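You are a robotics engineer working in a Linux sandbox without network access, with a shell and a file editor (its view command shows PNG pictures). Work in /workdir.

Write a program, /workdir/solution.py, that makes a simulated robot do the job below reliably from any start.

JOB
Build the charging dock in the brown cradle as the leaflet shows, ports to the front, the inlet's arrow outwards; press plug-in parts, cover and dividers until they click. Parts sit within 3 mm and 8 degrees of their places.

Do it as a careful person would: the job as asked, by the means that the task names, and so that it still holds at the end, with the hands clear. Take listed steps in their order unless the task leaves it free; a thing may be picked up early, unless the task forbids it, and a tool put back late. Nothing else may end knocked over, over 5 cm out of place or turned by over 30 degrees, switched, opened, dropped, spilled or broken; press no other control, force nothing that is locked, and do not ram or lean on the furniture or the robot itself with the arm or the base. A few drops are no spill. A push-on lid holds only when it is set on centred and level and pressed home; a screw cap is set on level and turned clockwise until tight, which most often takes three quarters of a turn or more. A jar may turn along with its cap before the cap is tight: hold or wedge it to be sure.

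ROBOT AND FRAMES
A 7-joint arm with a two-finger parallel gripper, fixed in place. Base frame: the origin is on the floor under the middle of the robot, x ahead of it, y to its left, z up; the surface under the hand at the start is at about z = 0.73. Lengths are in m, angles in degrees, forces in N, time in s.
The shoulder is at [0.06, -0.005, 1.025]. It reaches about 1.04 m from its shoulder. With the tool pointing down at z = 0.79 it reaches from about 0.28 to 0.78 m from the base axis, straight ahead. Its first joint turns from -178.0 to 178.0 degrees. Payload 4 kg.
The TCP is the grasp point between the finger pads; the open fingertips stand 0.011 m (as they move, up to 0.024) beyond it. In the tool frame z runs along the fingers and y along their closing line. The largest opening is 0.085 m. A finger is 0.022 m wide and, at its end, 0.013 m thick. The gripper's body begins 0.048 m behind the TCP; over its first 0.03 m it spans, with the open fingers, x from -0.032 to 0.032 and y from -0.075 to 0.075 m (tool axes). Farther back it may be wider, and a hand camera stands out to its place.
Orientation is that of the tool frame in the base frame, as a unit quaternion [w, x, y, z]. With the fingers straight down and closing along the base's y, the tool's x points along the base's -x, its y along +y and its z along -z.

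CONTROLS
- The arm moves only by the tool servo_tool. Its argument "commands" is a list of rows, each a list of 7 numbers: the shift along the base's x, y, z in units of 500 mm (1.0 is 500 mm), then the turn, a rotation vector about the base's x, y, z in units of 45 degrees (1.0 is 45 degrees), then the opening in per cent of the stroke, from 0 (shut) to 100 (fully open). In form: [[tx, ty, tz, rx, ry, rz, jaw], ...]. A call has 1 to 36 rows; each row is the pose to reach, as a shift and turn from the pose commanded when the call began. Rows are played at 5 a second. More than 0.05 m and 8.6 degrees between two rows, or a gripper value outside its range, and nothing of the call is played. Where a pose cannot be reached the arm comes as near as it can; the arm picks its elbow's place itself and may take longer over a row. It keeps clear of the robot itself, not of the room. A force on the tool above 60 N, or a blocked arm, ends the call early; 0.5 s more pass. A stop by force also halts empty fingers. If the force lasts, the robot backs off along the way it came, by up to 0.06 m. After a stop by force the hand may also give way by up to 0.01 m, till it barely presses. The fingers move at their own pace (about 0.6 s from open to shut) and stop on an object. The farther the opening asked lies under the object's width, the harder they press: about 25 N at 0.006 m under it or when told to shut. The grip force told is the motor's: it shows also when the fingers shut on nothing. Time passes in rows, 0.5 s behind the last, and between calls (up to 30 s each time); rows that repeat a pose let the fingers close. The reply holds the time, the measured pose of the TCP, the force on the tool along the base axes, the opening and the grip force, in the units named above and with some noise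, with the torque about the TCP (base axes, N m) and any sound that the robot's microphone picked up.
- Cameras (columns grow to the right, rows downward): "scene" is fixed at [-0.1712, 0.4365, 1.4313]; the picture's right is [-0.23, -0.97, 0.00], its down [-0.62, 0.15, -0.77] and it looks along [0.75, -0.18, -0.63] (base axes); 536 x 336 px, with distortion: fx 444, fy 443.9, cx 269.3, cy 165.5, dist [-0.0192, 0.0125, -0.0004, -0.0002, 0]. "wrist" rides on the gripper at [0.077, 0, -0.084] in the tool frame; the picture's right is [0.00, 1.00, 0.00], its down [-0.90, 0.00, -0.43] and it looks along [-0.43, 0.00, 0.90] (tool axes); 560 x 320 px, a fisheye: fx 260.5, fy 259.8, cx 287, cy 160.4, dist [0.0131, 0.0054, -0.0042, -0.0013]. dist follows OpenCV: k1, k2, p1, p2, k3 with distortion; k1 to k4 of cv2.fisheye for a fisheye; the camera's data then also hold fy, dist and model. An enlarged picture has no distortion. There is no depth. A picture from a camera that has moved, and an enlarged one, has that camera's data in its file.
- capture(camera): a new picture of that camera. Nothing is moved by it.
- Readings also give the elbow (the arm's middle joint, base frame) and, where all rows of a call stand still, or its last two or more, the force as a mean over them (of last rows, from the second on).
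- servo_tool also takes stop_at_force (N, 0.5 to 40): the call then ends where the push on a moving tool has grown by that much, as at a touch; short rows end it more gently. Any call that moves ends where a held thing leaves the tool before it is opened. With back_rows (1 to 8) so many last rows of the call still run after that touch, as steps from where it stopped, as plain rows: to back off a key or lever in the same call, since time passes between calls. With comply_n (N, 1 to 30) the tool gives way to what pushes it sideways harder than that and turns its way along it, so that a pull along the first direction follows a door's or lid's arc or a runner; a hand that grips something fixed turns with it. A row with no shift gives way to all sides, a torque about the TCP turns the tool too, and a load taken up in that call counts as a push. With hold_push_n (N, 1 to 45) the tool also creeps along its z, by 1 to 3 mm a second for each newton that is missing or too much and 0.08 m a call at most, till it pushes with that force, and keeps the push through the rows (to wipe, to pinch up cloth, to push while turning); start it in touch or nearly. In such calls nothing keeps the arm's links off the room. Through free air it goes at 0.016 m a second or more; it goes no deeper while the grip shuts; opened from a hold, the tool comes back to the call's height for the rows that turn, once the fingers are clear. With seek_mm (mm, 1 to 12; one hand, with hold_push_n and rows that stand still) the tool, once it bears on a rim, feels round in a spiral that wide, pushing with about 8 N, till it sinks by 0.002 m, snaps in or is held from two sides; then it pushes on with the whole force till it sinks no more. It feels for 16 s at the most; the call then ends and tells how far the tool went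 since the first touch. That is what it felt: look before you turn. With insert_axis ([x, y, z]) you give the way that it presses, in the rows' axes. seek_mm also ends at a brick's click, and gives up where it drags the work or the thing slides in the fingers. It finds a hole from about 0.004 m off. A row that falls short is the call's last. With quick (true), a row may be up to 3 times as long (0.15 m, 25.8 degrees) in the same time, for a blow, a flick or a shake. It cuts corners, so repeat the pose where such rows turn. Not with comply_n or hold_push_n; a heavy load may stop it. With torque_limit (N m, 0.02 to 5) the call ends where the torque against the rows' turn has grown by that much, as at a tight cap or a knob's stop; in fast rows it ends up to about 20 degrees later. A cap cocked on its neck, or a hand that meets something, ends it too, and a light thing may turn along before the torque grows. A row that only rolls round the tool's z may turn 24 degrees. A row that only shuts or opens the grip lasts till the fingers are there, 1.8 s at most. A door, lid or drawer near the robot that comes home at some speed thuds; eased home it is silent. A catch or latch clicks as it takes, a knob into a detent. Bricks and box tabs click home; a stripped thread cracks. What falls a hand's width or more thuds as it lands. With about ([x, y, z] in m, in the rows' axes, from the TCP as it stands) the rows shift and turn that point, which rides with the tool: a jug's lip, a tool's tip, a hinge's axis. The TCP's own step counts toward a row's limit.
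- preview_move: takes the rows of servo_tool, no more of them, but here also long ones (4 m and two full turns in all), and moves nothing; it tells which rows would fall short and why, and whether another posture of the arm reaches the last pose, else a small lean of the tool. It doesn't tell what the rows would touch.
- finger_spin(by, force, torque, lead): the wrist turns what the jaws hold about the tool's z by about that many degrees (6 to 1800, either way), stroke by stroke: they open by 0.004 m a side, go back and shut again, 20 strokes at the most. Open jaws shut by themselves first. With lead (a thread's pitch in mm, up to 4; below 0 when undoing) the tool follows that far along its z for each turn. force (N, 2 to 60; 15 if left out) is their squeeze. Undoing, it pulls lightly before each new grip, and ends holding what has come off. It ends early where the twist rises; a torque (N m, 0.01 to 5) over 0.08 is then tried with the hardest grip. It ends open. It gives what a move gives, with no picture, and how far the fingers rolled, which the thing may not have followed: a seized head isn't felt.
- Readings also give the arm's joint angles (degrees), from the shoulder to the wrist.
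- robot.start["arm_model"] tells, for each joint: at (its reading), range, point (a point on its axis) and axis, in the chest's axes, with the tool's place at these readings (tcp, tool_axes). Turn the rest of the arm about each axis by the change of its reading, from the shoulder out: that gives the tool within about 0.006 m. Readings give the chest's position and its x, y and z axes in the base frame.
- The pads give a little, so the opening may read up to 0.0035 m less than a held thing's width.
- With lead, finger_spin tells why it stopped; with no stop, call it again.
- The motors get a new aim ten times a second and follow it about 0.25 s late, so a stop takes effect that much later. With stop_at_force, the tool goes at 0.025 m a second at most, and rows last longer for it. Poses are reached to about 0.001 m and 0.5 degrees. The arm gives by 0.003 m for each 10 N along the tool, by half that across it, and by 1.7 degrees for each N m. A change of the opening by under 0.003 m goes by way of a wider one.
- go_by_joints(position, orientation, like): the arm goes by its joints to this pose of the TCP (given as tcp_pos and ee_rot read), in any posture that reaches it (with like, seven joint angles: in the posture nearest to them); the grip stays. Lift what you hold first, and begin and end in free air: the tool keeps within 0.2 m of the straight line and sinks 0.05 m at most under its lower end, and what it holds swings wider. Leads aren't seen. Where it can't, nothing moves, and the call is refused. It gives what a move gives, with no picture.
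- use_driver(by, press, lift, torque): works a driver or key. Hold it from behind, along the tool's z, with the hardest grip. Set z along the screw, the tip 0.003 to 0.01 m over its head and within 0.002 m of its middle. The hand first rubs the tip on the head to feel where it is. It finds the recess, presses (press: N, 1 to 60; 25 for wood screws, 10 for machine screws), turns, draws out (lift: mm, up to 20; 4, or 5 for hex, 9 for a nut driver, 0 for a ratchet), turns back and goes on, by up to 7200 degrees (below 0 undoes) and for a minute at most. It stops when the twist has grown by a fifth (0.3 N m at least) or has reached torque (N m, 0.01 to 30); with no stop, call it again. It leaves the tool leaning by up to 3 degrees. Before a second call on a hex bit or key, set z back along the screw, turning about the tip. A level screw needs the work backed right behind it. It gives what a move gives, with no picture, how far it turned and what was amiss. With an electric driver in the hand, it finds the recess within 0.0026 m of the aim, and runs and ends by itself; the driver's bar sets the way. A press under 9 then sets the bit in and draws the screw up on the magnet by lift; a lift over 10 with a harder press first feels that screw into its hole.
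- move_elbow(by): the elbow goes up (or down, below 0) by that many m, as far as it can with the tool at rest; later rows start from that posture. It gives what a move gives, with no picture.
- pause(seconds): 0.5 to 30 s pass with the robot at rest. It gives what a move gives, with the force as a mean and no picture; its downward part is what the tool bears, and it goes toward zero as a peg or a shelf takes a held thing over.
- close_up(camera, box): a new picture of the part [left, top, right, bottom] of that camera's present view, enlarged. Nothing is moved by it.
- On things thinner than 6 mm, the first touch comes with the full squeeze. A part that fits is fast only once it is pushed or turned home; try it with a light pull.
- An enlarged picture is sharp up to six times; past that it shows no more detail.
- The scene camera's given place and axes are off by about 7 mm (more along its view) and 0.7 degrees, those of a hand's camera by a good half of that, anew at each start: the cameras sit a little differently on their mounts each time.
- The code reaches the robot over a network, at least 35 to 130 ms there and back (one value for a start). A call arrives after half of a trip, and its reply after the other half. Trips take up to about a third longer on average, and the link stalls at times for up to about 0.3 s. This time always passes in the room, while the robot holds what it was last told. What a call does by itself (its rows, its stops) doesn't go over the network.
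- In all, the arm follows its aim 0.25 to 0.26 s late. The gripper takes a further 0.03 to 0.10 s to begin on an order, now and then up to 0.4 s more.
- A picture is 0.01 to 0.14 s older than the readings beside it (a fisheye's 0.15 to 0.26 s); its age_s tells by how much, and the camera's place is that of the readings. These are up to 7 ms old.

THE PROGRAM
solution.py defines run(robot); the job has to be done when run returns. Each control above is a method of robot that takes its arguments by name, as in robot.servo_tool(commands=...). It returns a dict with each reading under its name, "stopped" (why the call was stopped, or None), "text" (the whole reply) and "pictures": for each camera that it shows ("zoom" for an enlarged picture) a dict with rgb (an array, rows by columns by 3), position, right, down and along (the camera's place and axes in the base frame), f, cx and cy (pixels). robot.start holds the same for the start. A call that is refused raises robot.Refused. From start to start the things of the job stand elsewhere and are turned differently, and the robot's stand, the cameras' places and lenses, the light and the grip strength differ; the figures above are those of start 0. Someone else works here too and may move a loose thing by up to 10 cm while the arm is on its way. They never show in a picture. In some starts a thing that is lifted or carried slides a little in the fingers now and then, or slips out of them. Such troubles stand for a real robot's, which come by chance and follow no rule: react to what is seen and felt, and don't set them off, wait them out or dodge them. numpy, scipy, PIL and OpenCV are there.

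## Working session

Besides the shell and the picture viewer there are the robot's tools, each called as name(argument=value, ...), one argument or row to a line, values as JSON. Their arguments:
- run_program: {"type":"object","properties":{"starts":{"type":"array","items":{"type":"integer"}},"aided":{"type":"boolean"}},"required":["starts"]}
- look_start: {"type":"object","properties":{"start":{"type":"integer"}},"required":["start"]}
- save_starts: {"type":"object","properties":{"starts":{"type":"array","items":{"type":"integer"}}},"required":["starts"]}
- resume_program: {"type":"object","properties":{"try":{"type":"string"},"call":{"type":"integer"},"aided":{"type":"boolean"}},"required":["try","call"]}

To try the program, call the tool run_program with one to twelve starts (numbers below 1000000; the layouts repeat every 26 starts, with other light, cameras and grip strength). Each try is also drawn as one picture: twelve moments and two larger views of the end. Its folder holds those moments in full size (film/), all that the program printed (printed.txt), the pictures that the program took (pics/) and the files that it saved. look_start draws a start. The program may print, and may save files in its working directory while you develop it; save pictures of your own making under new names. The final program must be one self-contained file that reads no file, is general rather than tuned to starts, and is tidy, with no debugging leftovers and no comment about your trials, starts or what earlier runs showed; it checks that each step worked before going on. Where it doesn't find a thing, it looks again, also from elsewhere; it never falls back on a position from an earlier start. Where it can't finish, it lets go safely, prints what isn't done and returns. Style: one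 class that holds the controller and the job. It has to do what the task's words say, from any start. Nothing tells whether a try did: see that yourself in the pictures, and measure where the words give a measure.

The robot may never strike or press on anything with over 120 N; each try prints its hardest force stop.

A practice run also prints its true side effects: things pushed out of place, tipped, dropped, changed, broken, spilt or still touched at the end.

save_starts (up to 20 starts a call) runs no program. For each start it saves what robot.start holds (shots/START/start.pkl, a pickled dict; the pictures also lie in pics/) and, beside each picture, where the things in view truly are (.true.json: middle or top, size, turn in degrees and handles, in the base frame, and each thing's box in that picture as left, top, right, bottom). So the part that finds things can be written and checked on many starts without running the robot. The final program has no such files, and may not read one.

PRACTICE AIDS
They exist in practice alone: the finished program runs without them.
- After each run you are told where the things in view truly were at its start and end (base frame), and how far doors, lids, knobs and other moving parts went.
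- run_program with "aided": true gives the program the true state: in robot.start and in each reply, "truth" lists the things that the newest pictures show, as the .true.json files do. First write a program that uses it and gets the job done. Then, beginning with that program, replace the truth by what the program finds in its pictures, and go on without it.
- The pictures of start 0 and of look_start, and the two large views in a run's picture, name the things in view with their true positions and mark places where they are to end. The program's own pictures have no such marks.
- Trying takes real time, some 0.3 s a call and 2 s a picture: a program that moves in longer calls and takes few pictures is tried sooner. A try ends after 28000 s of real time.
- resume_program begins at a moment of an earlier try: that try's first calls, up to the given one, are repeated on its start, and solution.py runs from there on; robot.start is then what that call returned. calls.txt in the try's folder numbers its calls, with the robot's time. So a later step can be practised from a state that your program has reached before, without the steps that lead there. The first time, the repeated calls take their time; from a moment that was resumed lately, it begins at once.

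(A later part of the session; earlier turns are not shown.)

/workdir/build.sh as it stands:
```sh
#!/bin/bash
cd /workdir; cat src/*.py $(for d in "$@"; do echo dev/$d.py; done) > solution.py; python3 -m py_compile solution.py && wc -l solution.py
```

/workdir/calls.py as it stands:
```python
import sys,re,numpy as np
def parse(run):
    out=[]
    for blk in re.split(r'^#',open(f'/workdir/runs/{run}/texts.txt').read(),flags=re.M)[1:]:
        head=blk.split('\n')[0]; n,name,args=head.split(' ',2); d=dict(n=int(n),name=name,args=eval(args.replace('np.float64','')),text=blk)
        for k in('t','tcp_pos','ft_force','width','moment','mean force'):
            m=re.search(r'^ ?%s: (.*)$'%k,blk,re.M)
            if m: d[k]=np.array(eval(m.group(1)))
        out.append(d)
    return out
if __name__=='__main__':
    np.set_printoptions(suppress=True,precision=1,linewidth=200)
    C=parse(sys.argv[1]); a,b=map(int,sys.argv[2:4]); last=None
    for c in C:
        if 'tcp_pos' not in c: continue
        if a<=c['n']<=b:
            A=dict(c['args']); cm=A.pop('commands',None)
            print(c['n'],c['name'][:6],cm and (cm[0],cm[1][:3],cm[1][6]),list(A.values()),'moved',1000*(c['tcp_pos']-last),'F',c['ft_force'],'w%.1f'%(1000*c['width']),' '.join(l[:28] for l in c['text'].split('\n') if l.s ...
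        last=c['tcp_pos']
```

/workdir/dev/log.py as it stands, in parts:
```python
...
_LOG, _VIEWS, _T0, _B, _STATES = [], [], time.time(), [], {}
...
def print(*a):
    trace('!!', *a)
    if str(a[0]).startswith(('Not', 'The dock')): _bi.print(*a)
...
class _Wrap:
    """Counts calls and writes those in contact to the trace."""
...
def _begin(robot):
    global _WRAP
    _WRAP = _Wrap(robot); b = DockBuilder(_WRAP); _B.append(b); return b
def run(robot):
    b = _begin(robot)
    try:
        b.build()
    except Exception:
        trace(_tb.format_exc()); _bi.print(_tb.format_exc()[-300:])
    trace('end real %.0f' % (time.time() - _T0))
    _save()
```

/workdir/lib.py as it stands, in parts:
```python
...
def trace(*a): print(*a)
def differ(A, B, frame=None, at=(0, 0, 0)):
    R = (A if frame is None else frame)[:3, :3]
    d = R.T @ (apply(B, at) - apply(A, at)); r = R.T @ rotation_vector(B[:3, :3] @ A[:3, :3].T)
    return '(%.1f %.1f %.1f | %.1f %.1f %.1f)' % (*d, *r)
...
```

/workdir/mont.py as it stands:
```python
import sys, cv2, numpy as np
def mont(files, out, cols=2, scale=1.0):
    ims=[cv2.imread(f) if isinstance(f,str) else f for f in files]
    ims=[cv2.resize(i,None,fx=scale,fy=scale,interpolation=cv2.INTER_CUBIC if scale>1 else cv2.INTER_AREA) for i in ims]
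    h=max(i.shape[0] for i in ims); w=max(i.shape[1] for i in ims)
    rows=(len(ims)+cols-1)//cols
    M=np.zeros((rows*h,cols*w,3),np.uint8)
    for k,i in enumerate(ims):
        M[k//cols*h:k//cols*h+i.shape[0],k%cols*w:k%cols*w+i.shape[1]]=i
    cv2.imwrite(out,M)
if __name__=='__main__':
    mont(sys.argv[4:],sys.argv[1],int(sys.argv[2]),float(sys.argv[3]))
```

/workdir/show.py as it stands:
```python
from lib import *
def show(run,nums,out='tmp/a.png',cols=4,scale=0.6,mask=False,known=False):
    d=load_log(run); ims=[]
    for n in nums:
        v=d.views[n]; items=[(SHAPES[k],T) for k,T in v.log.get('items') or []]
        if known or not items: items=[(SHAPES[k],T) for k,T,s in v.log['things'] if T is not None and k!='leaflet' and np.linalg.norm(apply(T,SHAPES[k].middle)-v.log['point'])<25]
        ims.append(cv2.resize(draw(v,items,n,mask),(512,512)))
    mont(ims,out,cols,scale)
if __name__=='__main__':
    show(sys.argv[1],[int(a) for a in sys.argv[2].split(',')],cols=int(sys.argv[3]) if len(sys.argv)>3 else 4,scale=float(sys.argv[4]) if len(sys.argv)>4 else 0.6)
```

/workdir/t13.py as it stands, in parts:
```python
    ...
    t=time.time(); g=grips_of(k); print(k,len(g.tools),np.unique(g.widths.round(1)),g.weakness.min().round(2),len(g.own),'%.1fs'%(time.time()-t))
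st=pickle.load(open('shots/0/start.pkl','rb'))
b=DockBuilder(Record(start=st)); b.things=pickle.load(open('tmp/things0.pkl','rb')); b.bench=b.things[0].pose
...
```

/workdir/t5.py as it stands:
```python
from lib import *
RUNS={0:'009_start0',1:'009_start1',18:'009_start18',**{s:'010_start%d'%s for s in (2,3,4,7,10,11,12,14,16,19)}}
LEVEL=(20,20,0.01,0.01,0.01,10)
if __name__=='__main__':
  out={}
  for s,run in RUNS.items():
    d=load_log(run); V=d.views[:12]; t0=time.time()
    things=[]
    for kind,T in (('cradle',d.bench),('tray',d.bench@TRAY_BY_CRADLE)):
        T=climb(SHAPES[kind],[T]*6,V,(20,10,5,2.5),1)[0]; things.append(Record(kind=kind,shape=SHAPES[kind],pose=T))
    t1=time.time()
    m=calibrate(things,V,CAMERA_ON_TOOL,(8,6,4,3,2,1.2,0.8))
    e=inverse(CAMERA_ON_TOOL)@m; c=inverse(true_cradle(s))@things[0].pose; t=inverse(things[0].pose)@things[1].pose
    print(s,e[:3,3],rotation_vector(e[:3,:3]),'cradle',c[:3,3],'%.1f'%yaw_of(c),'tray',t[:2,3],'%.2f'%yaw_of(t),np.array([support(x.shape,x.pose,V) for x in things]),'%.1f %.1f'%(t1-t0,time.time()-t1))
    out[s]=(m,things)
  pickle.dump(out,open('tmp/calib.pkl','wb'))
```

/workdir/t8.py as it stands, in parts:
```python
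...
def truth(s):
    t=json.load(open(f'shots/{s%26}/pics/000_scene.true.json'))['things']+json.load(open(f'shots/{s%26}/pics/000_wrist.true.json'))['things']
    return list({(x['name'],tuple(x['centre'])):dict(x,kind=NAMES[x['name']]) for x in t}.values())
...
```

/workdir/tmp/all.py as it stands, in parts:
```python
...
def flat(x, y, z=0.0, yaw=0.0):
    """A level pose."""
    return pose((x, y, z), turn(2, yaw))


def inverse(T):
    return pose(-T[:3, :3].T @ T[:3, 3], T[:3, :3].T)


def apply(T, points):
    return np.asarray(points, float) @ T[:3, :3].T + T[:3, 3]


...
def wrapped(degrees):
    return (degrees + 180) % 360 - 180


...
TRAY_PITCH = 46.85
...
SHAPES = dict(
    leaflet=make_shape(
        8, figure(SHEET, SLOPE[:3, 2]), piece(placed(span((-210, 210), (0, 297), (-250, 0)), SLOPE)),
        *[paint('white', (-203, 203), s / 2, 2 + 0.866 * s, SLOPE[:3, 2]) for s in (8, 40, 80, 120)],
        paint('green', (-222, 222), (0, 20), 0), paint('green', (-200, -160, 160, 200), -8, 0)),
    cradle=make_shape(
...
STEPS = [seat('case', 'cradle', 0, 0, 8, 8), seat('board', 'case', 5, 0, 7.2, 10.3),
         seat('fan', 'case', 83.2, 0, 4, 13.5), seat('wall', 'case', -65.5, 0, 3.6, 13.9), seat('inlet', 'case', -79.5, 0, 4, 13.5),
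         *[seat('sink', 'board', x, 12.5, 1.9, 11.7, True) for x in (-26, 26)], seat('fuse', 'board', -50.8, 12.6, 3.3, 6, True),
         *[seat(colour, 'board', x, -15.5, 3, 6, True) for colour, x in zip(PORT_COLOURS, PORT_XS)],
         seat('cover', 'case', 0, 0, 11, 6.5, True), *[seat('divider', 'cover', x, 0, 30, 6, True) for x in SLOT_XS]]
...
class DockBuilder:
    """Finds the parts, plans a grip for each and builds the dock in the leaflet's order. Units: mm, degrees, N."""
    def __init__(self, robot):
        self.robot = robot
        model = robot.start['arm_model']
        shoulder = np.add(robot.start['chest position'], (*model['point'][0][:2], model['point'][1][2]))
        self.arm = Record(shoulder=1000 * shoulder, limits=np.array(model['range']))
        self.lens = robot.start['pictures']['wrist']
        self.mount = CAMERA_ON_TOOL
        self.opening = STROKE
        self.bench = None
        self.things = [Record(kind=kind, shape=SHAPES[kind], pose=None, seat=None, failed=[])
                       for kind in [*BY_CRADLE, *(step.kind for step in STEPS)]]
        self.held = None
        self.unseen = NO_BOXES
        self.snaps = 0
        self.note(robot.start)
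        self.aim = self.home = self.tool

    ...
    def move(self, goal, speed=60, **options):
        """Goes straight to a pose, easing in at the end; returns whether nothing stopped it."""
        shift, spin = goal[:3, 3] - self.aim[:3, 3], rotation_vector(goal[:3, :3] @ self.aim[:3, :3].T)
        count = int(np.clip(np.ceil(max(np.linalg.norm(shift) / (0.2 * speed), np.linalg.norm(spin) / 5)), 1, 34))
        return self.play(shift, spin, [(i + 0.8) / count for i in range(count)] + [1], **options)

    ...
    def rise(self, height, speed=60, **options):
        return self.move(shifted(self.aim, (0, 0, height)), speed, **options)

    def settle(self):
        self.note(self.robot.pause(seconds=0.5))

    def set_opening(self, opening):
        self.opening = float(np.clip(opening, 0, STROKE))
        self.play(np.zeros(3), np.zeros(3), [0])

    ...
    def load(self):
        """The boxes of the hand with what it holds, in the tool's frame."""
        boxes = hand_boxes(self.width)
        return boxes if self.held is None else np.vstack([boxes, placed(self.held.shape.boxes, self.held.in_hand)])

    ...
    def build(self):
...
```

View /workdir/shots/1/pics/000_scene.png

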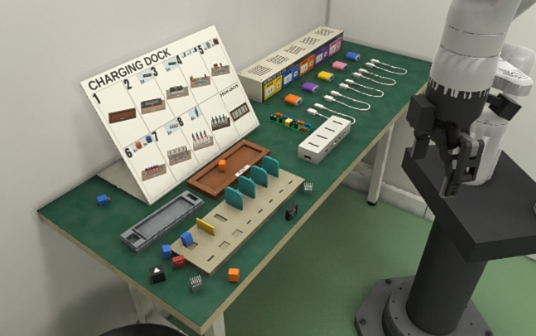

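run_program(
  starts=[0,2,3,5],
  aided=true,
)

```text
start 0: the program ran to its end; ended at 1986 s after 1004 calls; force stops 0; side effects: none; picture: runs/014_start0/film.png
truly, at the start (base frame, m): dock case middle [0.449, 0.518, 0.738], turned -45.0 degrees; main board middle [0.808, 0.141, 0.739], turned -104.0 degrees; mains inlet middle [0.342, 0.529, 0.743], turned -143.0 degrees; insulating wall middle [0.403, 0.423, 0.751], turned -45.0 degrees; small fan middle [0.619, 0.368, 0.753], turned -80.0 degrees; fuse carrier middle [0.508, 0.631, 0.742], turned -118.0 degrees; heat sink middle [0.646, 0.218, 0.743], turned -82.0 degrees; heat sink middle [0.455, 0.208, 0.743], turned -66.0 degrees; blue port module middle [0.51, 0.189, 0.742], turned 91.0 degrees; orange port module middle [0.341, 0.323, 0.743], turned -94.0 degrees; blue port module middle [0.57, 0.14, 0.738], turned 34.0 degrees; blue port module middle [0.714, 0.232, 0.737], turned 140.0 degrees; orange port module middle [0.724, 0.182, 0.743], turned -11.0 degrees; dock cover middle [0.685, 0.075, 0.748], turned 133.0 degrees; teal divider middle [0.47, 0.356, 0.765], turned -45.0 degrees; teal divider middle [0.503, 0.323, 0.765], turned -45.0 degrees
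truly, at the end (base frame, m): dock case middle [0.619, 0.35, 0.746], turned -45.0 degrees; dock cover middle [0.619, 0.35, 0.767], turned -45.0 degrees; teal divider middle [0.47, 0.356, 0.765], turned -45.0 degrees; teal divider middle [0.503, 0.323, 0.765], turned -45.0 degrees; teal divider middle [0.536, 0.29, 0.765], turned -45.0 degrees; teal divider middle [0.569, 0.257, 0.765], turned -45.0 degrees; beige kit tray middle [0.453, 0.339, 0.737], turned -45.0 degrees; dock leaflet middle [0.731, 0.462, 0.863], turned -45.0 degrees; white lead middle [0.816, 0.007, 0.733]; wide usb plug middle [0.857, 0.078, 0.735], turned -45.0 degrees
Not fitted: divider, divider, divider, divider

start 2: the program ran to its end; ended at 2004 s after 903 calls; force stops 1, the hardest at 60 N; side effects: dock tray tipped; dock port on the floor; dock port on the floor; dock divider on the floor; dock divider on the floor; dock divider on the floor; picture: runs/014_start2/film.png
truly, at the start (base frame, m): dock case middle [0.45, 0.528, 0.738], turned -49.0 degrees; main board middle [0.842, 0.175, 0.739], turned 39.0 degrees; mains inlet middle [0.334, 0.519, 0.743], turned -179.0 degrees; insulating wall middle [0.403, 0.423, 0.751], turned -45.0 degrees; small fan middle [0.274, 0.452, 0.745], turned -102.0 degrees; fuse carrier middle [0.599, 0.397, 0.751], turned 45.0 degrees; heat sink middle [0.279, 0.507, 0.743], turned 167.0 degrees; heat sink middle [0.467, 0.208, 0.743], turned -91.0 degrees; blue port module middle [0.392, 0.364, 0.751], turned 135.0 degrees; orange port module middle [0.388, 0.265, 0.743], turned 110.0 degrees; blue port module middle [0.601, 0.179, 0.738], turned 62.0 degrees; blue port module middle [0.582, 0.372, 0.745],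 turned 167.0 degrees; orange port module middle [0.542, 0.129, 0.743], turned -165.0 degrees; dock cover middle [0.684, 0.081, 0.748], turned 107.0 degrees; teal divider middle [0.47, 0.356, 0.765], turned -45.0 degrees; teal divider middle [0.503, 0.323, 0.765], turned -45.0 degrees
truly, at the end (base frame, m): dock case middle [0.619, 0.351, 0.746], turned -45.0 degrees; main board middle [0.622, 0.347, 0.754], turned -45.0 degrees; mains inlet middle [0.562, 0.408, 0.755], turned -45.0 degrees; insulating wall middle [0.572, 0.398, 0.758], turned -45.0 degrees; small fan middle [0.678, 0.292, 0.757], turned 135.0 degrees; fuse carrier middle [0.595, 0.392, 0.76], turned 135.0 degrees; heat sink middle [0.613, 0.375, 0.761], turned 135.0 degrees; heat sink middle [0.649, 0.338, 0.761], turned -45.0 degrees; blue port module middle [0.539, 0.225, 0.738], turned 135.0 degrees; blue port module middle [0.321, 0.417, 0.738], turned -36.0 degrees; orange port module middle [0.585, 0.096, 0.738], turned -3.0 degrees; dock cover middle [0.684, 0.081, 0.748], turned 107.0 degrees; teal divider middle [0.269, 0.129, 0.002], turned -59.0 degrees; teal divider middle [0.409, -1.081, 0.002], turned 124.0 degrees; teal divider middle [0.43, -0.111, 0.002], turned -150.0 degrees; teal divider middle [0.249, 0.059, 0.002], turned 116.0 degrees
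Not fitted: blue, orange, blue, blue, orange, cover, divider, divider, divider, divider

start 3: the program ran to its end; ended at 1621 s after 819 calls; force stops 0; side effects: none; picture: runs/014_start3/film.png
truly, at the start (base frame, m): dock case middle [0.438, 0.464, 0.738], turned -42.0 degrees; main board middle [0.782, 0.071, 0.739], turned -84.0 degrees; mains inlet middle [0.307, 0.433, 0.743], turned 124.0 degrees; insulating wall middle [0.403, 0.352, 0.751], turned -45.0 degrees; small fan middle [0.572, 0.563, 0.745], turned 121.0 degrees; fuse carrier middle [0.586, 0.334, 0.75], turned -68.0 degrees; heat sink middle [0.397, 0.192, 0.743], turned 63.0 degrees; heat sink middle [0.252, 0.346, 0.743], turned 92.0 degrees; blue port module middle [0.475, 0.135, 0.737], turned 96.0 degrees; orange port module middle [0.347, 0.253, 0.743], turned 125.0 degrees; blue port module middle [0.352, 0.467, 0.738], turned 112.0 degrees; blue port module middle [0.416, 0.397, 0.738], turned 43.0 degrees; orange port module middle [0.554, 0.095, 0.739], turned 17.0 degrees; dock cover middle [0.675, -0.004, 0.748], turned 142.0 degrees; teal divider middle [0.47, 0.286, 0.765], turned -45.0 degrees; teal divider middle [0.503, 0.252, 0.765], turned -45.0 degrees
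truly, at the end (base frame, m): dock case middle [0.619, 0.28, 0.746], turned -45.0 degrees; dock cover middle [0.619, 0.28, 0.767], turned -45.0 degrees; teal divider middle [0.469, 0.285, 0.765], turned -45.0 degrees; teal divider middle [0.502, 0.252, 0.765], turned -45.0 degrees; teal divider middle [0.536, 0.219, 0.765], turned -45.0 degrees; teal divider middle [0.569, 0.186, 0.765], turned -45.0 degrees; beige kit tray middle [0.452, 0.268, 0.737], turned -45.0 degrees
Not fitted: divider, divider, divider, divider

start 5: the program ran to its end; ended at 814 s after 405 calls; force stops 0; side effects: none; picture: runs/014_start5/film.png
truly, at the start (base frame, m): dock case middle [0.31, 0.588, 0.738], turned -43.0 degrees; main board middle [0.609, 0.209, 0.739], turned -54.0 degrees; mains inlet middle [0.291, 0.531, 0.743], turned -135.0 degrees; insulating wall middle [0.262, 0.494, 0.751], turned -45.0 degrees; small fan middle [0.507, 0.247, 0.745], turned 111.0 degrees; fuse carrier middle [0.163, 0.426, 0.742], turned -69.0 degrees; heat sink middle [0.207, 0.383, 0.743], turned -131.0 degrees; heat sink middle [0.338, 0.641, 0.743], turned 35.0 degrees; blue port module middle [0.409, 0.464, 0.746], turned -177.0 degrees; orange port module middle [0.249, 0.355, 0.743], turned 20.0 degrees; blue port module middle [0.309, 0.301, 0.738], turned 98.0 degrees; blue port module middle [0.361, 0.261, 0.738], turned 78.0 degrees; orange port module middle [0.622, 0.316, 0.743], turned 125.0 degrees; dock cover middle [0.474, 0.163, 0.748], turned 130.0 degrees; teal divider middle [0.328, 0.427, 0.765], turned -45.0 degrees; teal divider middle [0.361, 0.394, 0.765], turned -45.0 degrees
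truly, at the end (base frame, m): dock case middle [0.477, 0.421, 0.746], turned -45.0 degrees; main board middle [0.481, 0.418, 0.754], turned -45.0 degrees; mains inlet middle [0.421, 0.478, 0.755], turned -45.0 degrees; insulating wall middle [0.43, 0.467, 0.758], turned -45.0 degrees; small fan middle [0.536, 0.361, 0.757], turned 135.0 degrees; fuse carrier middle [0.454, 0.463, 0.76], turned -45.0 degrees; heat sink middle [0.472, 0.445, 0.761], turned 134.0 degrees; heat sink middle [0.508, 0.408, 0.761], turned 135.0 degrees; blue port module middle [0.299, 0.492, 0.752], turned -115.0 degrees; orange port module middle [0.249, 0.355, 0.743], turned 20.0 degrees; blue port module middle [0.309, 0.301, 0.738], turned 98.0 degrees; blue port module middle [0.189, 0.489, 0.751], turned 135.0 degrees; orange port module middle [0.622, 0.316, 0.743], turned 125.0 degrees; dock cover middle [0.474, 0.163, 0.748], turned 130.0 degrees; teal divider middle [0.328, 0.427, 0.765], turned -45.0 degrees; teal divider middle [0.361, 0.394, 0.765], turned -45.0 degrees
Not fitted: blue, orange, blue, blue, orange, cover, divider, divider, divider, divider
```

```bash
cd /workdir; grep -n "stopped on\|60 N\|thud" runs/014_start2/trace.txt | head -5 | cut -c1-220; n=$(grep -n "stopped on\|60 N\|thud" runs/014_start2/trace.txt | head -1 | cut -d: -f1); sed -n "$((n-16)),$((n+6))p" runs/014_start2/trace.txt | cut -c1-170
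```

```text
140: 992   #471 pause at False F 6 w 0.3 the force on the tool passed its limit at 60 N (the readings are from  
148:1050   #498 servo stop3 at [ 0.2  0.4 -0.5] F 1 w 18.0 touch thud, thud 
196:1447   #670 go_by at False F 1 w 35.0  thud, thud, thud, thud 
 890 after sink (-0.2 0.2 0.0 | -0.0 0.0 -0.2) 0.57 0.73 view 83
 890 === step 7 fuse call 424 real 1430
 906 inspect fuse 0.86 lead 0.00
 906 plan fuse > board  cost 1.4 w 11.0 margins [6. 6.] tilts 2 0
 919 hover fuse verdict 0.89 change (0.4 0.1 -0.2 | 0.7 0.5 0.2) view 86
 926 gripped fuse width 11.1 for 11.0 off (0.5 0.4 -0.3 | 0.2 0.0 0.1)
 945 hold fuse 0.63 -> 0.58 (-0.1 0.0 -0.0 | -0.0 3.0 0.0) view 87 true [-0.1 -0.6 -0.4] tilt 1
 945 refit board (-0.0 -0.0 0.0 | 0.0 -0.0 0.0) 0.78
 948   #449 servo stop4 at [-0.2  0.   3.8] F 1 w 10.9 touch 
 950   #450 servo stop10 at [0.2 0.2 0.6] F 1 w 10.9 touch snap 
 952 put fuse (0.2 0.4 0.6 | 0.1 -0.2 0.0)
 958 after fuse (0.1 0.7 -0.0 | -0.0 0.0 -0.0) 0.79 0.81 view 88
 958 === step 8 blue call 455 real 1531
 974 inspect blue 0.87 lead 0.11
 974 plan blue > board  cost 3.5 w 14.0 margins [6. 6.] tilts 6 0
 988 hover blue verdict 0.89 change (-0.1 0.4 0.0 | 0.7 0.7 -1.6) view 91
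 992   #471 pause at False F 6 w 0.3 the force on the tool passed its limit at 60 N (the readings are from  
 994 gripped blue width 0.3 for 14.0 off (0.4 -0.7 -4.5 | 0.4 -0.5 0.1)
 998 !! Trouble: the fingers did not close well on the blue
 998 === step 8 blue call 474 real 1603
1010 inspect blue 0.84 lead 0.11
1010 plan blue > None  cost 20.0 w 18.0 margins [6. 6.] tilts 1 0
1032 hover blue verdict 0.83 change (-0.0 0.3 0.0 | -0.9 -0.8 0.5) view 94
```

```bash
cd /workdir; sed -n '/step 8 /,$p' runs/014_start0/trace.txt | grep -v -e "  inspect" -e " hover" -e " refit" | cut -c1-150 | awk '/step 14/{c++} c<2' | tail -45; grep "!!" runs/014_start0/trace.txt | cut -c1-120| head -8; echo; grep -e "!!" runs/014_start5/trace.txt | cut -c1-150 | head
```

```text
 898   #458 servo stop4 at [ 0.5 -0.3  4.3] F 0 w 14.1 touch 
 900   #459 servo stop10 at [ 0.3 -0.   1.1] F 1 w 14.1 touch snap 
 902 put blue (0.3 0.1 1.1 | -0.0 -0.1 0.1)
 907 after blue (-0.1 -0.2 0.0 | 0.0 0.0 0.6) 0.81 0.85 view 78
 907 === step 11 blue call 464 real 1547
 919 inspect blue 0.89 lead 0.15
 919 plan blue > None  cost 19.5 w 18.0 margins [6. 6.] tilts 1 0
 951 gripped blue width 18.0 for 18.0 off (0.3 0.4 -0.0 | -0.2 0.1 0.2)
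 971   #489 servo stop3 at [0.2 0.5 0.5] F 1 w 18.0 touch 
 973 put blue (-0.5 0.5 -0.2 | 0.0 0.1 0.1)
 983 inspect blue 0.90 lead 0.15
 983 plan blue > tray  cost 12.9 w 18.0 margins [6. 6.] tilts 59 30
1009 gripped blue width 17.8 for 18.0 off (-0.7 0.7 -0.3 | -0.2 0.1 -0.0)
1022 hold blue 0.55 -> 0.76 (-0.4 0.1 0.1 | -0.1 -0.7 0.1) view 85 true [-0.2  0.  -0.1] tilt 1
1025   #516 servo stop4 at [-0.5 -0.1  0.3] F 1 w 17.8 touch 
1028 put blue (-0.4 -0.3 0.3 | 0.2 0.1 -0.1)
1044 inspect blue 0.76 lead 0.05
1044 plan blue > board  cost 3.1 w 14.0 margins [6.  1.7] tilts 3 0
1068 gripped blue width 14.2 for 14.0 off (-0.6 -0.2 0.7 | -0.2 -0.2 -0.1)
1077 hold blue 0.67 -> 0.64 (-0.1 0.0 -0.0 | -0.1 1.5 0.1) view 89 true [0.3 0.2 0.6] tilt 1
1080   #544 servo stop4 at [-0.  -0.4  4.6] F 1 w 14.2 touch 
1082   #545 servo hold8 seek3 at [ 0.1 -0.2 -0.2] F 1 w 14.2 it sank and bears again, or is held from two sides; the commanded pose snap 
1088 put blue (0.1 -0.6 -0.2 | -0.6 0.2 -0.2)
1093 after blue (0.3 0.0 -0.0 | -0.0 -0.0 0.4) 0.84 0.50 view 90
1093 === step 12 orange call 550 real 1872
1111 inspect orange 0.89 lead 0.14
1111 plan orange > board  cost 1.9 w 14.0 margins [6. 6.] tilts 2 0
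1127 gripped orange width 13.9 for 14.0 off (-0.6 -0.7 0.2 | 0.0 0.2 0.1)
1138 hold orange 0.59 -> 0.69 (-0.1 0.3 0.2 | -0.0 2.4 0.3) view 94 true [-0.2  0.5  0.2] tilt 1
1141   #576 servo stop4 at [-0.7 -0.4  4.7] F 1 w 13.9 touch 
1143   #577 servo hold8 seek3 at [ 0.1 -0.3  1.6] F 0 w 13.9 it sank and bears again, or is held from two sides; the commanded pose snap 
1149 put orange (0.1 -0.3 1.6 | -0.1 0.2 0.6)
1154 after orange (0.7 -0.1 0.0 | 0.0 0.0 -0.1) 0.75 0.86 view 95
1154 === step 13 cover call 582 real 1961
1163 inspect cover 0.92 lead 0.11
1163 plan cover > case  cost 1.2 w 58.0 margins [6. 6.] tilts 0 0
1190 gripped cover width 58.1 for 58.0 off (-0.3 0.3 -0.2 | 0.2 0.2 -0.1)
1206 hold cover 0.67 -> 0.86 (-0.4 0.1 0.6 | -0.0 -0.2 0.2) view 99 true [-0.5  0.3  0.4] tilt 0
1209   #608 servo stop4 at [ 0.1 -0.4  1. ] F 2 w 58.1 touch snap 
1211 put cover (0.3 -0.3 1.0 | -0.2 0.0 0.1)
1216 after cover (0.8 0.0 0.0 | 0.0 -0.0 -0.1) 0.93 0.88 view 100
1216 === step 14 divider call 613 real 2049
1230 inspect divider 0.28
1230 !! The divider is not where it was; looking round.
1304 !! Trouble: the divider was not found
 830 !! The arm refused a way: it found no way there; nothing moved
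1230 !! The divider is not where it was; looking round.
1304 !! Trouble: the divider was not found
1333 !! The divider is not where it was; looking round.
1410 !! Trouble: the divider was not found
1432 !! The divider is not where it was; looking round.
1510 !! Trouble: the divider was not found
1546 !! Trouble: the divider has moved

 126 !! Trouble: the arm was stopped on its way: the held thing left the tool; the commanded pose is now the measured one
 126 !! The blue has slipped out.
 639 !! The arm refused a way: it found no way there; nothing moved
 639 !! The arm refused a way: it found no way there; nothing moved
 694 !! The arm refused a way: it found no way there; nothing moved
 698 !! The arm refused a way: it found no way there; nothing moved
 698 !! The arm refused a way: it found no way there; nothing moved
 698 !! Trouble: there is no clear way for the arm
 729 !! The arm refused a way: it found no way there; nothing moved
 729 !! Looking from elsewhere: there is no clear way for the arm
```

```bash
cd /workdir; sed -n "143,152p" runs/014_start2/trace.txt | cut -c1-150; python3 calls.py 014_start2 464 498 | cut -c1-150 | grep -v pause; python3 show.py 014_start2 89,91,92,94,95,96 6 0.5
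```

```text
 998 === step 8 blue call 474 real 1603
1010 inspect blue 0.84 lead 0.11
1010 plan blue > None  cost 20.0 w 18.0 margins [6. 6.] tilts 1 0
1032 hover blue verdict 0.83 change (-0.0 0.3 0.0 | -0.9 -0.8 0.5) view 94
1038 gripped blue width 18.0 for 18.0 off (0.1 -0.2 -0.2 | -0.3 -0.1 -0.1)
1050   #498 servo stop3 at [ 0.2  0.4 -0.5] F 1 w 18.0 touch thud, thud 
1052 put blue (-0.5 -0.6 -0.1 | -0.1 0.2 0.0)
1063 inspect blue 0.90 lead 0.14
1063 plan blue > tray  cost 13.6 w 18.0 margins [3. 6.] tilts 59 30
1084 hover blue verdict 0.93 change (-0.3 -0.4 0.4 | 0.5 -0.1 0.7) view 97
464 servo_ (1, [0.0, 0.0, 0.0], 26.0) [] moved [0.  0.1 0. ] F [ 0.7 -0.5  0.1] w26.0 
465 go_by_ None [[0.3865214558701416, 0.35914225686342893, 0.828858124153833], [-0.04906032871492066, 0.9273202449516957, -0.370395648593285, 0.021847
468 servo_ (3, [0.2, 0.9, -17.9], 26.0) [] moved [ -0.8   0.5 -17.7] F [ 0.3 -0.4  0. ] w26.0 
469 servo_ (8, [2.0, 1.5, -27.9], 26.0) [5] moved [  2.4   1.4 -28. ] F [ 0.2  0.8 -0.7] w26.0 
470 servo_ (1, [0.0, 0.0, 0.0], 0.0) [] moved [-0.3 -0.1  0.2] F [-2.8 -1.   0.8] w14.0 
472 servo_ (1, [0.0, 0.0, 0.0], 26.0) [] moved [ 0.1  1.  -2.5] F [ 0.2  0.4 -0.1] w25.9 stops so far: 1, the hardest
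473 servo_ (5, [-2.0, -1.5, 27.9], 26.0) [] moved [-1.  -2.2 29.5] F [ 0.3 -0.4  0.8] w25.9 stops so far: 1, the hardest
474 servo_ (3, [0.0, 0.0, 18.0], 26.0) [] moved [-0.9  0.9 17.7] F [-0.4  1.   0. ] w25.9 stops so far: 1, the hardest
476 go_by_ None [[0.5377625941853776, 0.31722800923090516, 0.8619752528928731], [-0.019499430608883865, 0.9614473465271939, -0.27290771119231244, 0.02
477 go_by_ None [[0.7072989441892168, 0.2247197433003648, 0.8244794724601675], [0.003922542596156403, 0.9845564650109666, -0.17360386881238324, 0.0222
480 go_by_ None [[0.7300691226173057, 0.20334000126521348, 0.8275937706567709], [0.1488660399881043, -0.630533539045752, 0.7514406104089166, 0.1249134
483 servo_ (1, [0.0, 0.0, 0.0], 30.0) [] moved [0. 0. 0.] F [-0.3 -0.1  0.4] w29.9 stops so far: 1, the hardest
484 go_by_ None [[0.729176028275124, 0.2163447966167018, 0.8062800559389419], [-0.011217290599745468, 0.9252332496247551, -0.37922969755074576, -0.001
487 servo_ (3, [0.3, 1.1, -17.9], 30.0) [] moved [ -0.2   0.9 -18.5] F [-0.4  0.6  0.5] w29.9 stops so far: 1, the hardest
488 servo_ (8, [-0.0, 0.0, -28.0], 30.0) [5] moved [  0.5  -0.1 -28. ] F [ 0.4 -0.8 -0.7] w29.9 stops so far: 1, the hardest
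489 servo_ (1, [0.0, 0.0, 0.0], 0.0) [] moved [0.3 0.  0.8] F [ 0.1 -0.4  0.4] w18.0 stops so far: 1, the hardest
491 servo_ (5, [0.0, 0.0, 18.0], 0.0) [12] moved [-0.2  0.4 18.4] F [ 1.3  0.1 -0.2] w18.0 stops so far: 1, the hardest
492 servo_ (4, [0.0, 0.0, 27.0], 0.0) [] moved [ 0.1 -1.1 27. ] F [-0.4 -0.6 -0.2] w18.0 stops so far: 1, the hardest
493 go_by_ None [[0.7136317829008012, 0.2089965345128027, 0.8466844257679192], [0.0006784718346842729, 0.9233930921293182, -0.3838487070367724, -0.002
494 go_by_ None [[0.34264807499512556, 0.5394558604571752, 0.8305083717856373], [2.1753459070995793e-17, 1.0, 3.904931643261511e-17, -1.01500186435670
495 go_by_ None [[0.35444987251598503, 0.5619884819824373, 0.7945494585491664], [-8.436148777472949e-33, 1.0, -9.184850993605148e-17, -9.1848509936051
497 servo_ (7, [0.0, 0.0, -26.0], 0.0) [3] moved [  0.8   0.3 -26. ] F [-0.6 -0.3  0.6] w18.0 stops so far: 1, the hardest
498 servo_ (10, [0.0, 0.0, -18.0], 0.0) [3] moved [-0.5  0.3 -8.9] F [0.1 0.  0.6] w18.0 heard: thud, thud stops so far: 1, the hardest stopped in row
```

View /workdir/tmp/a.png

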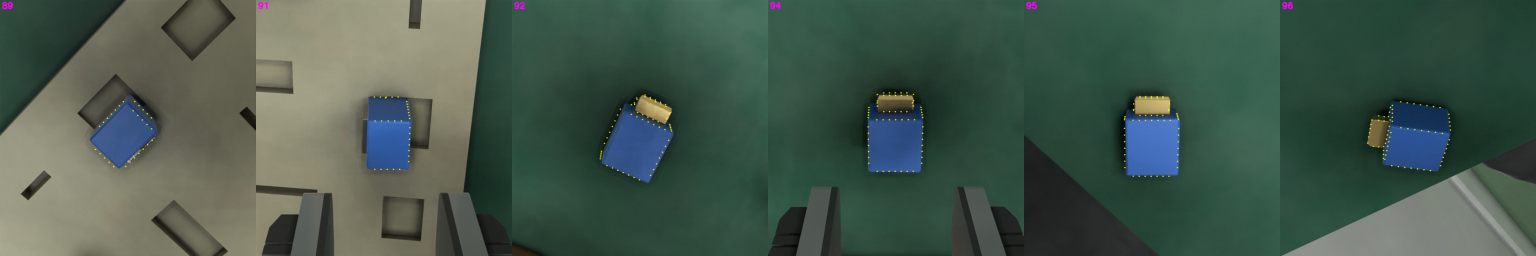

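```bash
cd /workdir; ls runs/014_start2/film; python3 - <<'E'
from lib import *
d=pickle.load(open('runs/014_start2/log.pkl','rb'))
for n in (0,12,88,89,90,91,92,93,94,95):
    l=d['views'][n]; print(n,l['t'],[(x['name'][:6],x['centre'],x['yaw'],x['tilt']) for x in l['truth'] if 'divider' in x['name'] or 'blue' in x['name'] or 'tray' in x['name']][:5])
l=d['views'][91]; tray=[T for k,T,s in l['things'] if k=='tray'][0]
print([differ(tray,T) for k,T,s in l['things'] if k=='blue'])
E
grep -A16 '^#471' runs/014_start2/texts.txt | grep -e force -e moment -e stop | cut -c1-400; python3 mont.py tmp/a.png 3 0.8 $(ls runs/014_start2/film/* | grep -i scene | sed -n '6,8p')
```

```text
00_0s.png
01_44s.png
02_134s.png
03_204s.png
04_307s.png
05_478s.png
06_662s.png
07_1028s.png
08_1204s.png
09_1414s.png
10_1753s.png
11_2004s.png
0 8.4 [('blue p', [0.392, 0.364, 0.751], 135.0, 4), ('blue p', [0.601, 0.179, 0.738], 62.0, 90), ('blue p', [0.582, 0.372, 0.745], 167.0, 78), ('teal d', [0.47, 0.356, 0.765], -45.0, 0), ('teal d', [0.503, 0.323, 0.765], -45.0, 0)]
12 67.6 [('blue p', [0.392, 0.364, 0.751], 135.0, 4), ('blue p', [0.601, 0.179, 0.738], 62.0, 90), ('blue p', [0.582, 0.372, 0.745], 167.0, 78), ('teal d', [0.47, 0.356, 0.765], -45.0, 0), ('teal d', [0.503, 0.323, 0.765], -45.0, 0)]
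88 957.6 [('blue p', [0.392, 0.364, 0.75], 135.0, 5), ('blue p', [0.601, 0.179, 0.738], 62.0, 90), ('blue p', [0.732, 0.215, 0.738], -135.0, 90), ('teal d', [0.469, 0.356, 0.765], -45.0, 0), ('teal d', [0.503, 0.323, 0.765], -45.0, 0)]
89 965.2 [('blue p', [0.392, 0.364, 0.75], 135.0, 5), ('blue p', [0.601, 0.179, 0.738], 62.0, 90), ('blue p', [0.732, 0.215, 0.738], -135.0, 90), ('teal d', [0.469, 0.356, 0.765], -45.0, 0), ('teal d', [0.503, 0.323, 0.765], -45.0, 0)]
90 973.6 [('blue p', [0.392, 0.364, 0.75], 135.0, 5), ('blue p', [0.601, 0.179, 0.738], 62.0, 90), ('blue p', [0.732, 0.215, 0.738], -135.0, 90), ('teal d', [0.469, 0.356, 0.765], -45.0, 0), ('teal d', [0.503, 0.323, 0.765], -45.0, 0)]
91 987.5 [('blue p', [0.392, 0.364, 0.75], 135.0, 5), ('blue p', [0.601, 0.179, 0.738], 62.0, 90), ('blue p', [0.732, 0.215, 0.738], -135.0, 90), ('teal d', [0.469, 0.356, 0.765], -45.0, 0), ('teal d', [0.503, 0.323, 0.765], -45.0, 0)]
92 1005.1 [('blue p', [0.389, 0.365, 0.751], 137.0, 1), ('blue p', [0.601, 0.179, 0.738], 62.0, 90), ('blue p', [0.732, 0.215, 0.738], -135.0, 90), ('teal d', [0.467, 0.358, 0.765], -43.0, 0), ('teal d', [0.501, 0.325, 0.765], -43.0, 0)]
93 1010.3 [('blue p', [0.385, 0.361, 0.751], 138.0, 1), ('blue p', [0.601, 0.179, 0.738], 62.0, 90), ('blue p', [0.732, 0.215, 0.738], -135.0, 90), ('teal d', [0.463, 0.356, 0.765], -42.0, 0), ('teal d', [0.498, 0.324, 0.765], -42.0, 0)]
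94 1032.2 [('blue p', [0.37, 0.344, 0.751], 143.0, 6), ('blue p', [0.601, 0.179, 0.738], 62.0, 90), ('blue p', [0.732, 0.215, 0.738], -135.0, 90), ('teal d', [0.449, 0.346, 0.765], -37.0, 0), ('teal d', [0.487, 0.317, 0.765], -37.0, 0)]
95 1058.3 [('blue p', [0.356, 0.323, 0.751], 149.0, 1), ('blue p', [0.601, 0.179, 0.738], 62.0, 90), ('blue p', [0.358, 0.562, 0.738], -90.0, 90), ('teal d', [0.433, 0.333, 0.765], -31.0, 0), ('teal d', [0.473, 0.308, 0.765], -31.0, 0)]
['(-60.9 -24.8 7.5 | 0.2 9.5 -178.3)', '(205.9 -12.2 8.5 | 60.1 81.0 82.4)', '(298.0 110.2 8.5 | 69.2 -69.3 -69.3)']
ft_force: [-3.2, -3.5, 3.1]
mean force: [-1.21, 0.02, 1.72]
moment: [0.23, -0.21, 0.03]
gripper_force: 18.9
stops so far: 1, the hardest at 60 N
stopped: the force on the tool passed its limit at 60 N (the readings are from after the stop); the commanded pose is now the measured oneTraceback (most recent call last):
  File "/workdir/mont.py", line 12, in <module>
    mont(sys.argv[4:],sys.argv[1],int(sys.argv[2]),float(sys.argv[3]))
    ~~~~^^^^^^^^^^^^^^^^^^^^^^^^^^^^^^^^^^^^^^^^^^^^^^^^^^^^^^^^^^^^^^
  File "/workdir/mont.py", line 5, in mont
    h=max(i.shape[0] for i in ims); w=max(i.shape[1] for i in ims)
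ValueError: max() iterable argument is empty
```

```bash
cd /workdir; cat > dev/probe.py <<'E'


def run(robot):
    b = _begin(robot)
    b.opening = 26.0
    def look(n):
        r = robot.close_up(camera='wrist', box=[227, 150, 347, 270]); cv2.imwrite('w%d.png' % n, r['pictures']['zoom']['rgb'][:, :, ::-1])
        trace([(x['name'][:6], x['centre'], x['yaw'], x['tilt'], x['foot_top_z']) for x in r['truth'] if 'tray' in x['name'] or np.linalg.norm(np.array(x['centre']) * 1000 - b.tool[:3, 3]) < 45])
    look(0)
    b.set_opening(0); trace(b.tool[:3, 3], b.reply['ft_force'], b.reply['moment'], b.width)
    for n in range(1, 4):
        b.settle(); trace(b.tool[:3, 3], b.reply['ft_force'], b.reply['moment'], b.width); look(n)
E
./build.sh log probe; sed -n '467,472p' runs/014_start2/calls.txt
```

```text
1721 solution.py
467 987.8 s close_up
468 989.1 s servo_tool
469 991.4 s servo_tool
470 992.5 s servo_tool
471 993.9 s pause
472 995.1 s servo_tool
```

resume_program(
  try="014_start2",
  call=469,
  aided=true,
)

```text
start 2: the program crashed; ended at 984 s after 0 calls; force stops 0; side effects: none; picture: runs/015_start2/film.png
truly, at the start (base frame, m): dock case middle [0.45, 0.528, 0.738], turned -49.0 degrees; main board middle [0.842, 0.175, 0.739], turned 39.0 degrees; mains inlet middle [0.334, 0.519, 0.743], turned -179.0 degrees; insulating wall middle [0.403, 0.423, 0.751], turned -45.0 degrees; small fan middle [0.274, 0.452, 0.745], turned -102.0 degrees; fuse carrier middle [0.599, 0.397, 0.751], turned 45.0 degrees; heat sink middle [0.279, 0.507, 0.743], turned 167.0 degrees; heat sink middle [0.467, 0.208, 0.743], turned -91.0 degrees; blue port module middle [0.392, 0.364, 0.751], turned 135.0 degrees; orange port module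 middle [0.388, 0.265, 0.743], turned 110.0 degrees; blue port module middle [0.601, 0.179, 0.738], turned 62.0 degrees; blue port module middle [0.582, 0.372, 0.745], turned 167.0 degrees; orange port module middle [0.542, 0.129, 0.743], turned -165.0 degrees; dock cover middle [0.684, 0.081, 0.748], turned 107.0 degrees; teal divider middle [0.47, 0.356, 0.765], turned -45.0 degrees; teal divider middle [0.503, 0.323, 0.765], turned -45.0 degrees
truly, at the end (base frame, m): dock case middle [0.619, 0.35, 0.746], turned -45.0 degrees; main board middle [0.622, 0.347, 0.754], turned -45.0 degrees; mains inlet middle [0.562, 0.407, 0.755], turned -45.0 degrees; insulating wall middle [0.572, 0.397, 0.758], turned -45.0 degrees; fuse carrier middle [0.595, 0.392, 0.761], turned 135.0 degrees; heat sink middle [0.613, 0.375, 0.761], turned 134.0 degrees; heat sink middle [0.65, 0.338, 0.761], turned -45.0 degrees; blue port module middle [0.392, 0.364, 0.75], turned 135.0 degrees; orange port module middle [0.388, 0.265, 0.743], turned 110.0 degrees; blue port module middle [0.601, 0.179, 0.738], turned 62.0 degrees; orange port module middle [0.542, 0.129, 0.743], turned -165.0 degrees; dock cover middle [0.684, 0.081, 0.748], turned 107.0 degrees; teal divider middle [0.469, 0.356, 0.765], turned -45.0 degrees; teal divider middle [0.503, 0.323, 0.765], turned -45.0 degrees; teal divider middle [0.536, 0.29, 0.765], turned -45.0 degrees; teal divider middle [0.569, 0.257, 0.765], turned -45.0 degrees
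Traceback (most recent call last):
  File "solution.py", line 1713, in run
    b = _begin(robot)
  File "solution.py", line 1701, in _begin
    _WRAP = _Wrap(robot); b = DockBuilder(_WRAP); _B.append(b); return b
                              ~~~~~~~~~~~^^^^^^^
  File "solution.py", line 991, in __init__
    self.lens = robot.start['pictures']['wrist']
                ~~~~~~~~~~~~~~~~~~~~~~~^^^^^^^^^
KeyError: 'wrist'
```

```bash
cd /workdir; python3 - <<'E'
s=open('dev/log.py').read()
s=s.replace("""    _WRAP = _Wrap(robot); b = DockBuilder(_WRAP); _B.append(b); return b
""","""    _WRAP = _Wrap(robot)
    if 'wrist' not in robot.start.get('pictures', {}):
        _WRAP.start = dict(_START, **{k: v for k, v in robot.start.items() if k != 'pictures'}, pictures=robot.capture(camera='wrist')['pictures'])
    b = DockBuilder(_WRAP); _B.append(b)
    if 'STATE' in globals():
        import base64
        d = pickle.loads(base64.b64decode(STATE)); keep = {k: getattr(b, k) for k in ('tool', 'aim', 'joints', 'width')}
        blank = vars(b.things[0]); vars(b).update(d); vars(b).update(keep)
        b.things = [Record(**{**blank, **t, 'shape': SHAPES[t['kind']], 'seat': t['seat'] and STEPS[t['seat'] - 1]}) for t in d['things']]
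        b.held = None if d['held'] is None else b.things[d['held']]
    return b
""")
import pickle
st=pickle.load(open('shots/0/start.pkl','rb'))
s+="_START = %r\n"%{'arm_model':{k:st['arm_model'][k] for k in('point','range')},'chest position':st['chest position']}
s=s.replace("""        b.build()
""","""        if 'STATE' in globals():
            b.find_workplace = lambda: None
            _fit = b.fit_part
            b.fit_part = lambda step: None if any(t.seat is step for t in b.things) else _fit(step)
        b.build()
""")
open('dev/log.py','w').write(s)
E
cat > mkresume.py <<'E'
import pickle,base64,sys
d=pickle.load(open(f'/workdir/runs/{sys.argv[1]}/log.pkl','rb')); n=int(sys.argv[2])
st=d['states'].get(n) or [v for v in d['views'] if v['call']<=n][-1]['state']
open('/workdir/dev/state.py','w').write('\nSTATE = %r\n'%base64.b64encode(st))
E
tail -1 dev/log.py | cut -c1-150; ./build.sh log probe
```

```text
_START = {'arm_model': {'point': [[0.06, 0.0, -0.1284], [0.0598, -0.0054, 0.0], [0.1688, -0.0162, 0.1797], [0.2749, -0.0156, 0.3615], [0.4333, 0.1108,
1736 solution.py
```

resume_program(
  try="014_start2",
  call=469,
  aided=true,
)

```text
start 2: the program ran to its end; ended at 989 s after 9 calls; force stops 0; side effects: none; picture: runs/016_start2/film.png
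truly, at the start (base frame, m): dock case middle [0.45, 0.528, 0.738], turned -49.0 degrees; main board middle [0.842, 0.175, 0.739], turned 39.0 degrees; mains inlet middle [0.334, 0.519, 0.743], turned -179.0 degrees; insulating wall middle [0.403, 0.423, 0.751], turned -45.0 degrees; small fan middle [0.274, 0.452, 0.745], turned -102.0 degrees; fuse carrier middle [0.599, 0.397, 0.751], turned 45.0 degrees; heat sink middle [0.279, 0.507, 0.743], turned 167.0 degrees; heat sink middle [0.467, 0.208, 0.743], turned -91.0 degrees; blue port module middle [0.392, 0.364, 0.751], turned 135.0 degrees; orange port module middle [0.388, 0.265, 0.743], turned 110.0 degrees; blue port module middle [0.601, 0.179, 0.738], turned 62.0 degrees; blue port module middle [0.582, 0.372, 0.745], turned 167.0 degrees; orange port module middle [0.542, 0.129, 0.743], turned -165.0 degrees; dock cover middle [0.684, 0.081, 0.748], turned 107.0 degrees; teal divider middle [0.47, 0.356, 0.765], turned -45.0 degrees; teal divider middle [0.503, 0.323, 0.765], turned -45.0 degrees
truly, at the end (base frame, m): dock case middle [0.619, 0.35, 0.746], turned -45.0 degrees; main board middle [0.622, 0.347, 0.754], turned -45.0 degrees; mains inlet middle [0.562, 0.407, 0.755], turned -45.0 degrees; insulating wall middle [0.572, 0.397, 0.758], turned -45.0 degrees; fuse carrier middle [0.595, 0.392, 0.761], turned 135.0 degrees; heat sink middle [0.613, 0.375, 0.761], turned 134.0 degrees; heat sink middle [0.65, 0.338, 0.761], turned -45.0 degrees; blue port module middle [0.395, 0.372, 0.751], turned 135.0 degrees; orange port module middle [0.388, 0.265, 0.743], turned 110.0 degrees; blue port module middle [0.601, 0.179, 0.738], turned 62.0 degrees; orange port module middle [0.542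, 0.129, 0.743], turned -165.0 degrees; dock cover middle [0.684, 0.081, 0.748], turned 107.0 degrees; teal divider middle [0.473, 0.362, 0.766], turned -44.0 degrees; teal divider middle [0.507, 0.329, 0.765], turned -45.0 degrees; teal divider middle [0.541, 0.297, 0.765], turned -45.0 degrees; beige kit tray middle [0.457, 0.346, 0.737], turned -45.0 degrees
```

```bash
cd /workdir; cat runs/016_start2/trace.txt | cut -c1-260; python3 mont.py tmp/a.png 4 0.6 runs/016_start2/w?.png
```

```text
 984 [('blue p', [0.392, 0.364, 0.75], 135.0, 5, [0.737, 0.764])]
 985 [388.  361.4 782.7] [-1.1, 0.3, 0.1] [-0.43, 0.79, 0.07] 14.1
 986 [388.5 361.5 782.4] [-1.4, -1.1, 5.7] [-0.93, 1.13, -0.06] 14.200000000000001
 986 [('blue p', [0.391, 0.365, 0.751], 135.0, 6, [0.738, 0.765])]
 987 [388.4 361.2 782.1] [-3.1, -2.3, 2.7] [-0.09, 0.26, -0.05] 14.200000000000001
 987 [('blue p', [0.39, 0.365, 0.751], 136.0, 5, [0.737, 0.765])]
 989 [388.4 361.  787. ] [-6.1, -6.9, 21.4] [-0.56, 1.16, 0.25] 0.0
 989 [('blue p', [0.395, 0.371, 0.751], 135.0, 5, [0.737, 0.765])]
```

View /workdir/tmp/a.png

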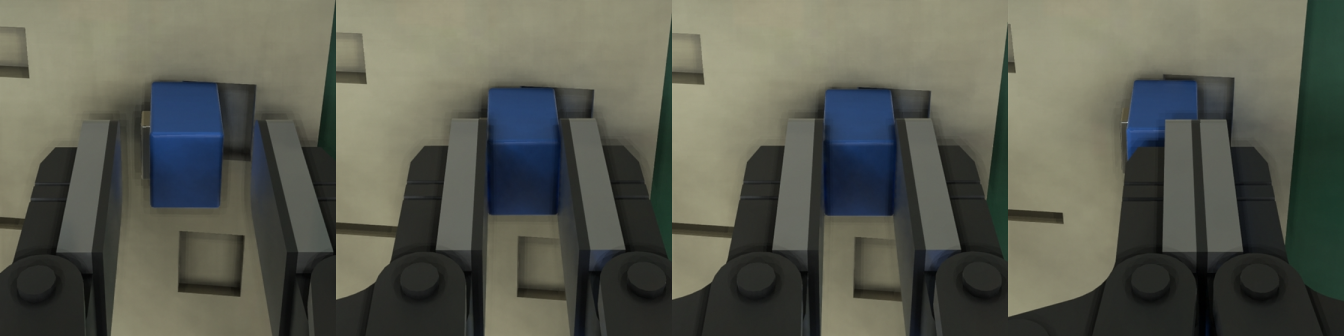

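```bash
cd /workdir; python3 - <<'E'
from t8 import *
for s in range(20):
    tr=truth(s); w=[x for x in tr if x['kind']=='wall'][0]
    tray=flat(w['centre'][0]*1000,w['centre'][1]*1000,730,w['yaw'])@flat(2*TRAY_PITCH,-24)
    o=[]
    for x in tr:
        p=apply(inverse(tray),np.array(x['centre'])*1000)
        if x['kind'] not in('wall','divider') and abs(p[0])<176 and abs(p[1])<58: o.append('%s(%.0f %.1f %.0f y%.0f t%d f%.0f)'%(x['kind'],*p,wrapped(x['yaw']-w['yaw']),x['tilt'],x['foot_top_z'][0]*1000-730))
    print(s,w['yaw'],' '.join(o))
E
```

```text
0 -45.0 
1 -135.0 blue(-140 33.2 22 y177 t16 f8)
2 -45.0 blue(-60 -25.5 21 y-180 t4 f7)
3 -45.0 
4 -45.0 
5 -45.0 
6 -45.0 
7 1.0 
8 -45.0 
9 -45.0 inlet(-140 24.0 23 y0 t0 f10)
10 -45.0 
11 -45.0 
12 -45.0 
13 -45.0 
14 -45.0 
15 -45.0 
16 -45.0 
17 -89.0 
18 -1.0 
19 -45.0 
```

```bash
cd /workdir; cat > dev/probe.py <<'E'


def run(robot):
    b = _begin(robot)
    b.opening = 26.0
    def look(n):
        r = robot.close_up(camera='wrist', box=[227, 130, 347, 250]); cv2.imwrite('w%d.png' % n, r['pictures']['zoom']['rgb'][:, :, ::-1])
        trace([(x['name'][:6], x['centre'], x['yaw'], x['tilt']) for x in r['truth'] if 'divider' in x['name'] or np.linalg.norm(np.array(x['centre']) * 1000 - b.tool[:3, 3]) < 45][:3])
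    say = lambda: trace(b.tool[:3, 3], b.reply['ft_force'], b.reply['moment'], b.width)
    b.move(b.aim @ flat(0, -1, 11), 20); say()
    look(0)
    b.set_opening(0); say()
    for n in range(1, 4):
        b.rise(7, 25, stop_at_force=12); say(); look(n)
E
./build.sh log probe
```

```text
1738 solution.py
```

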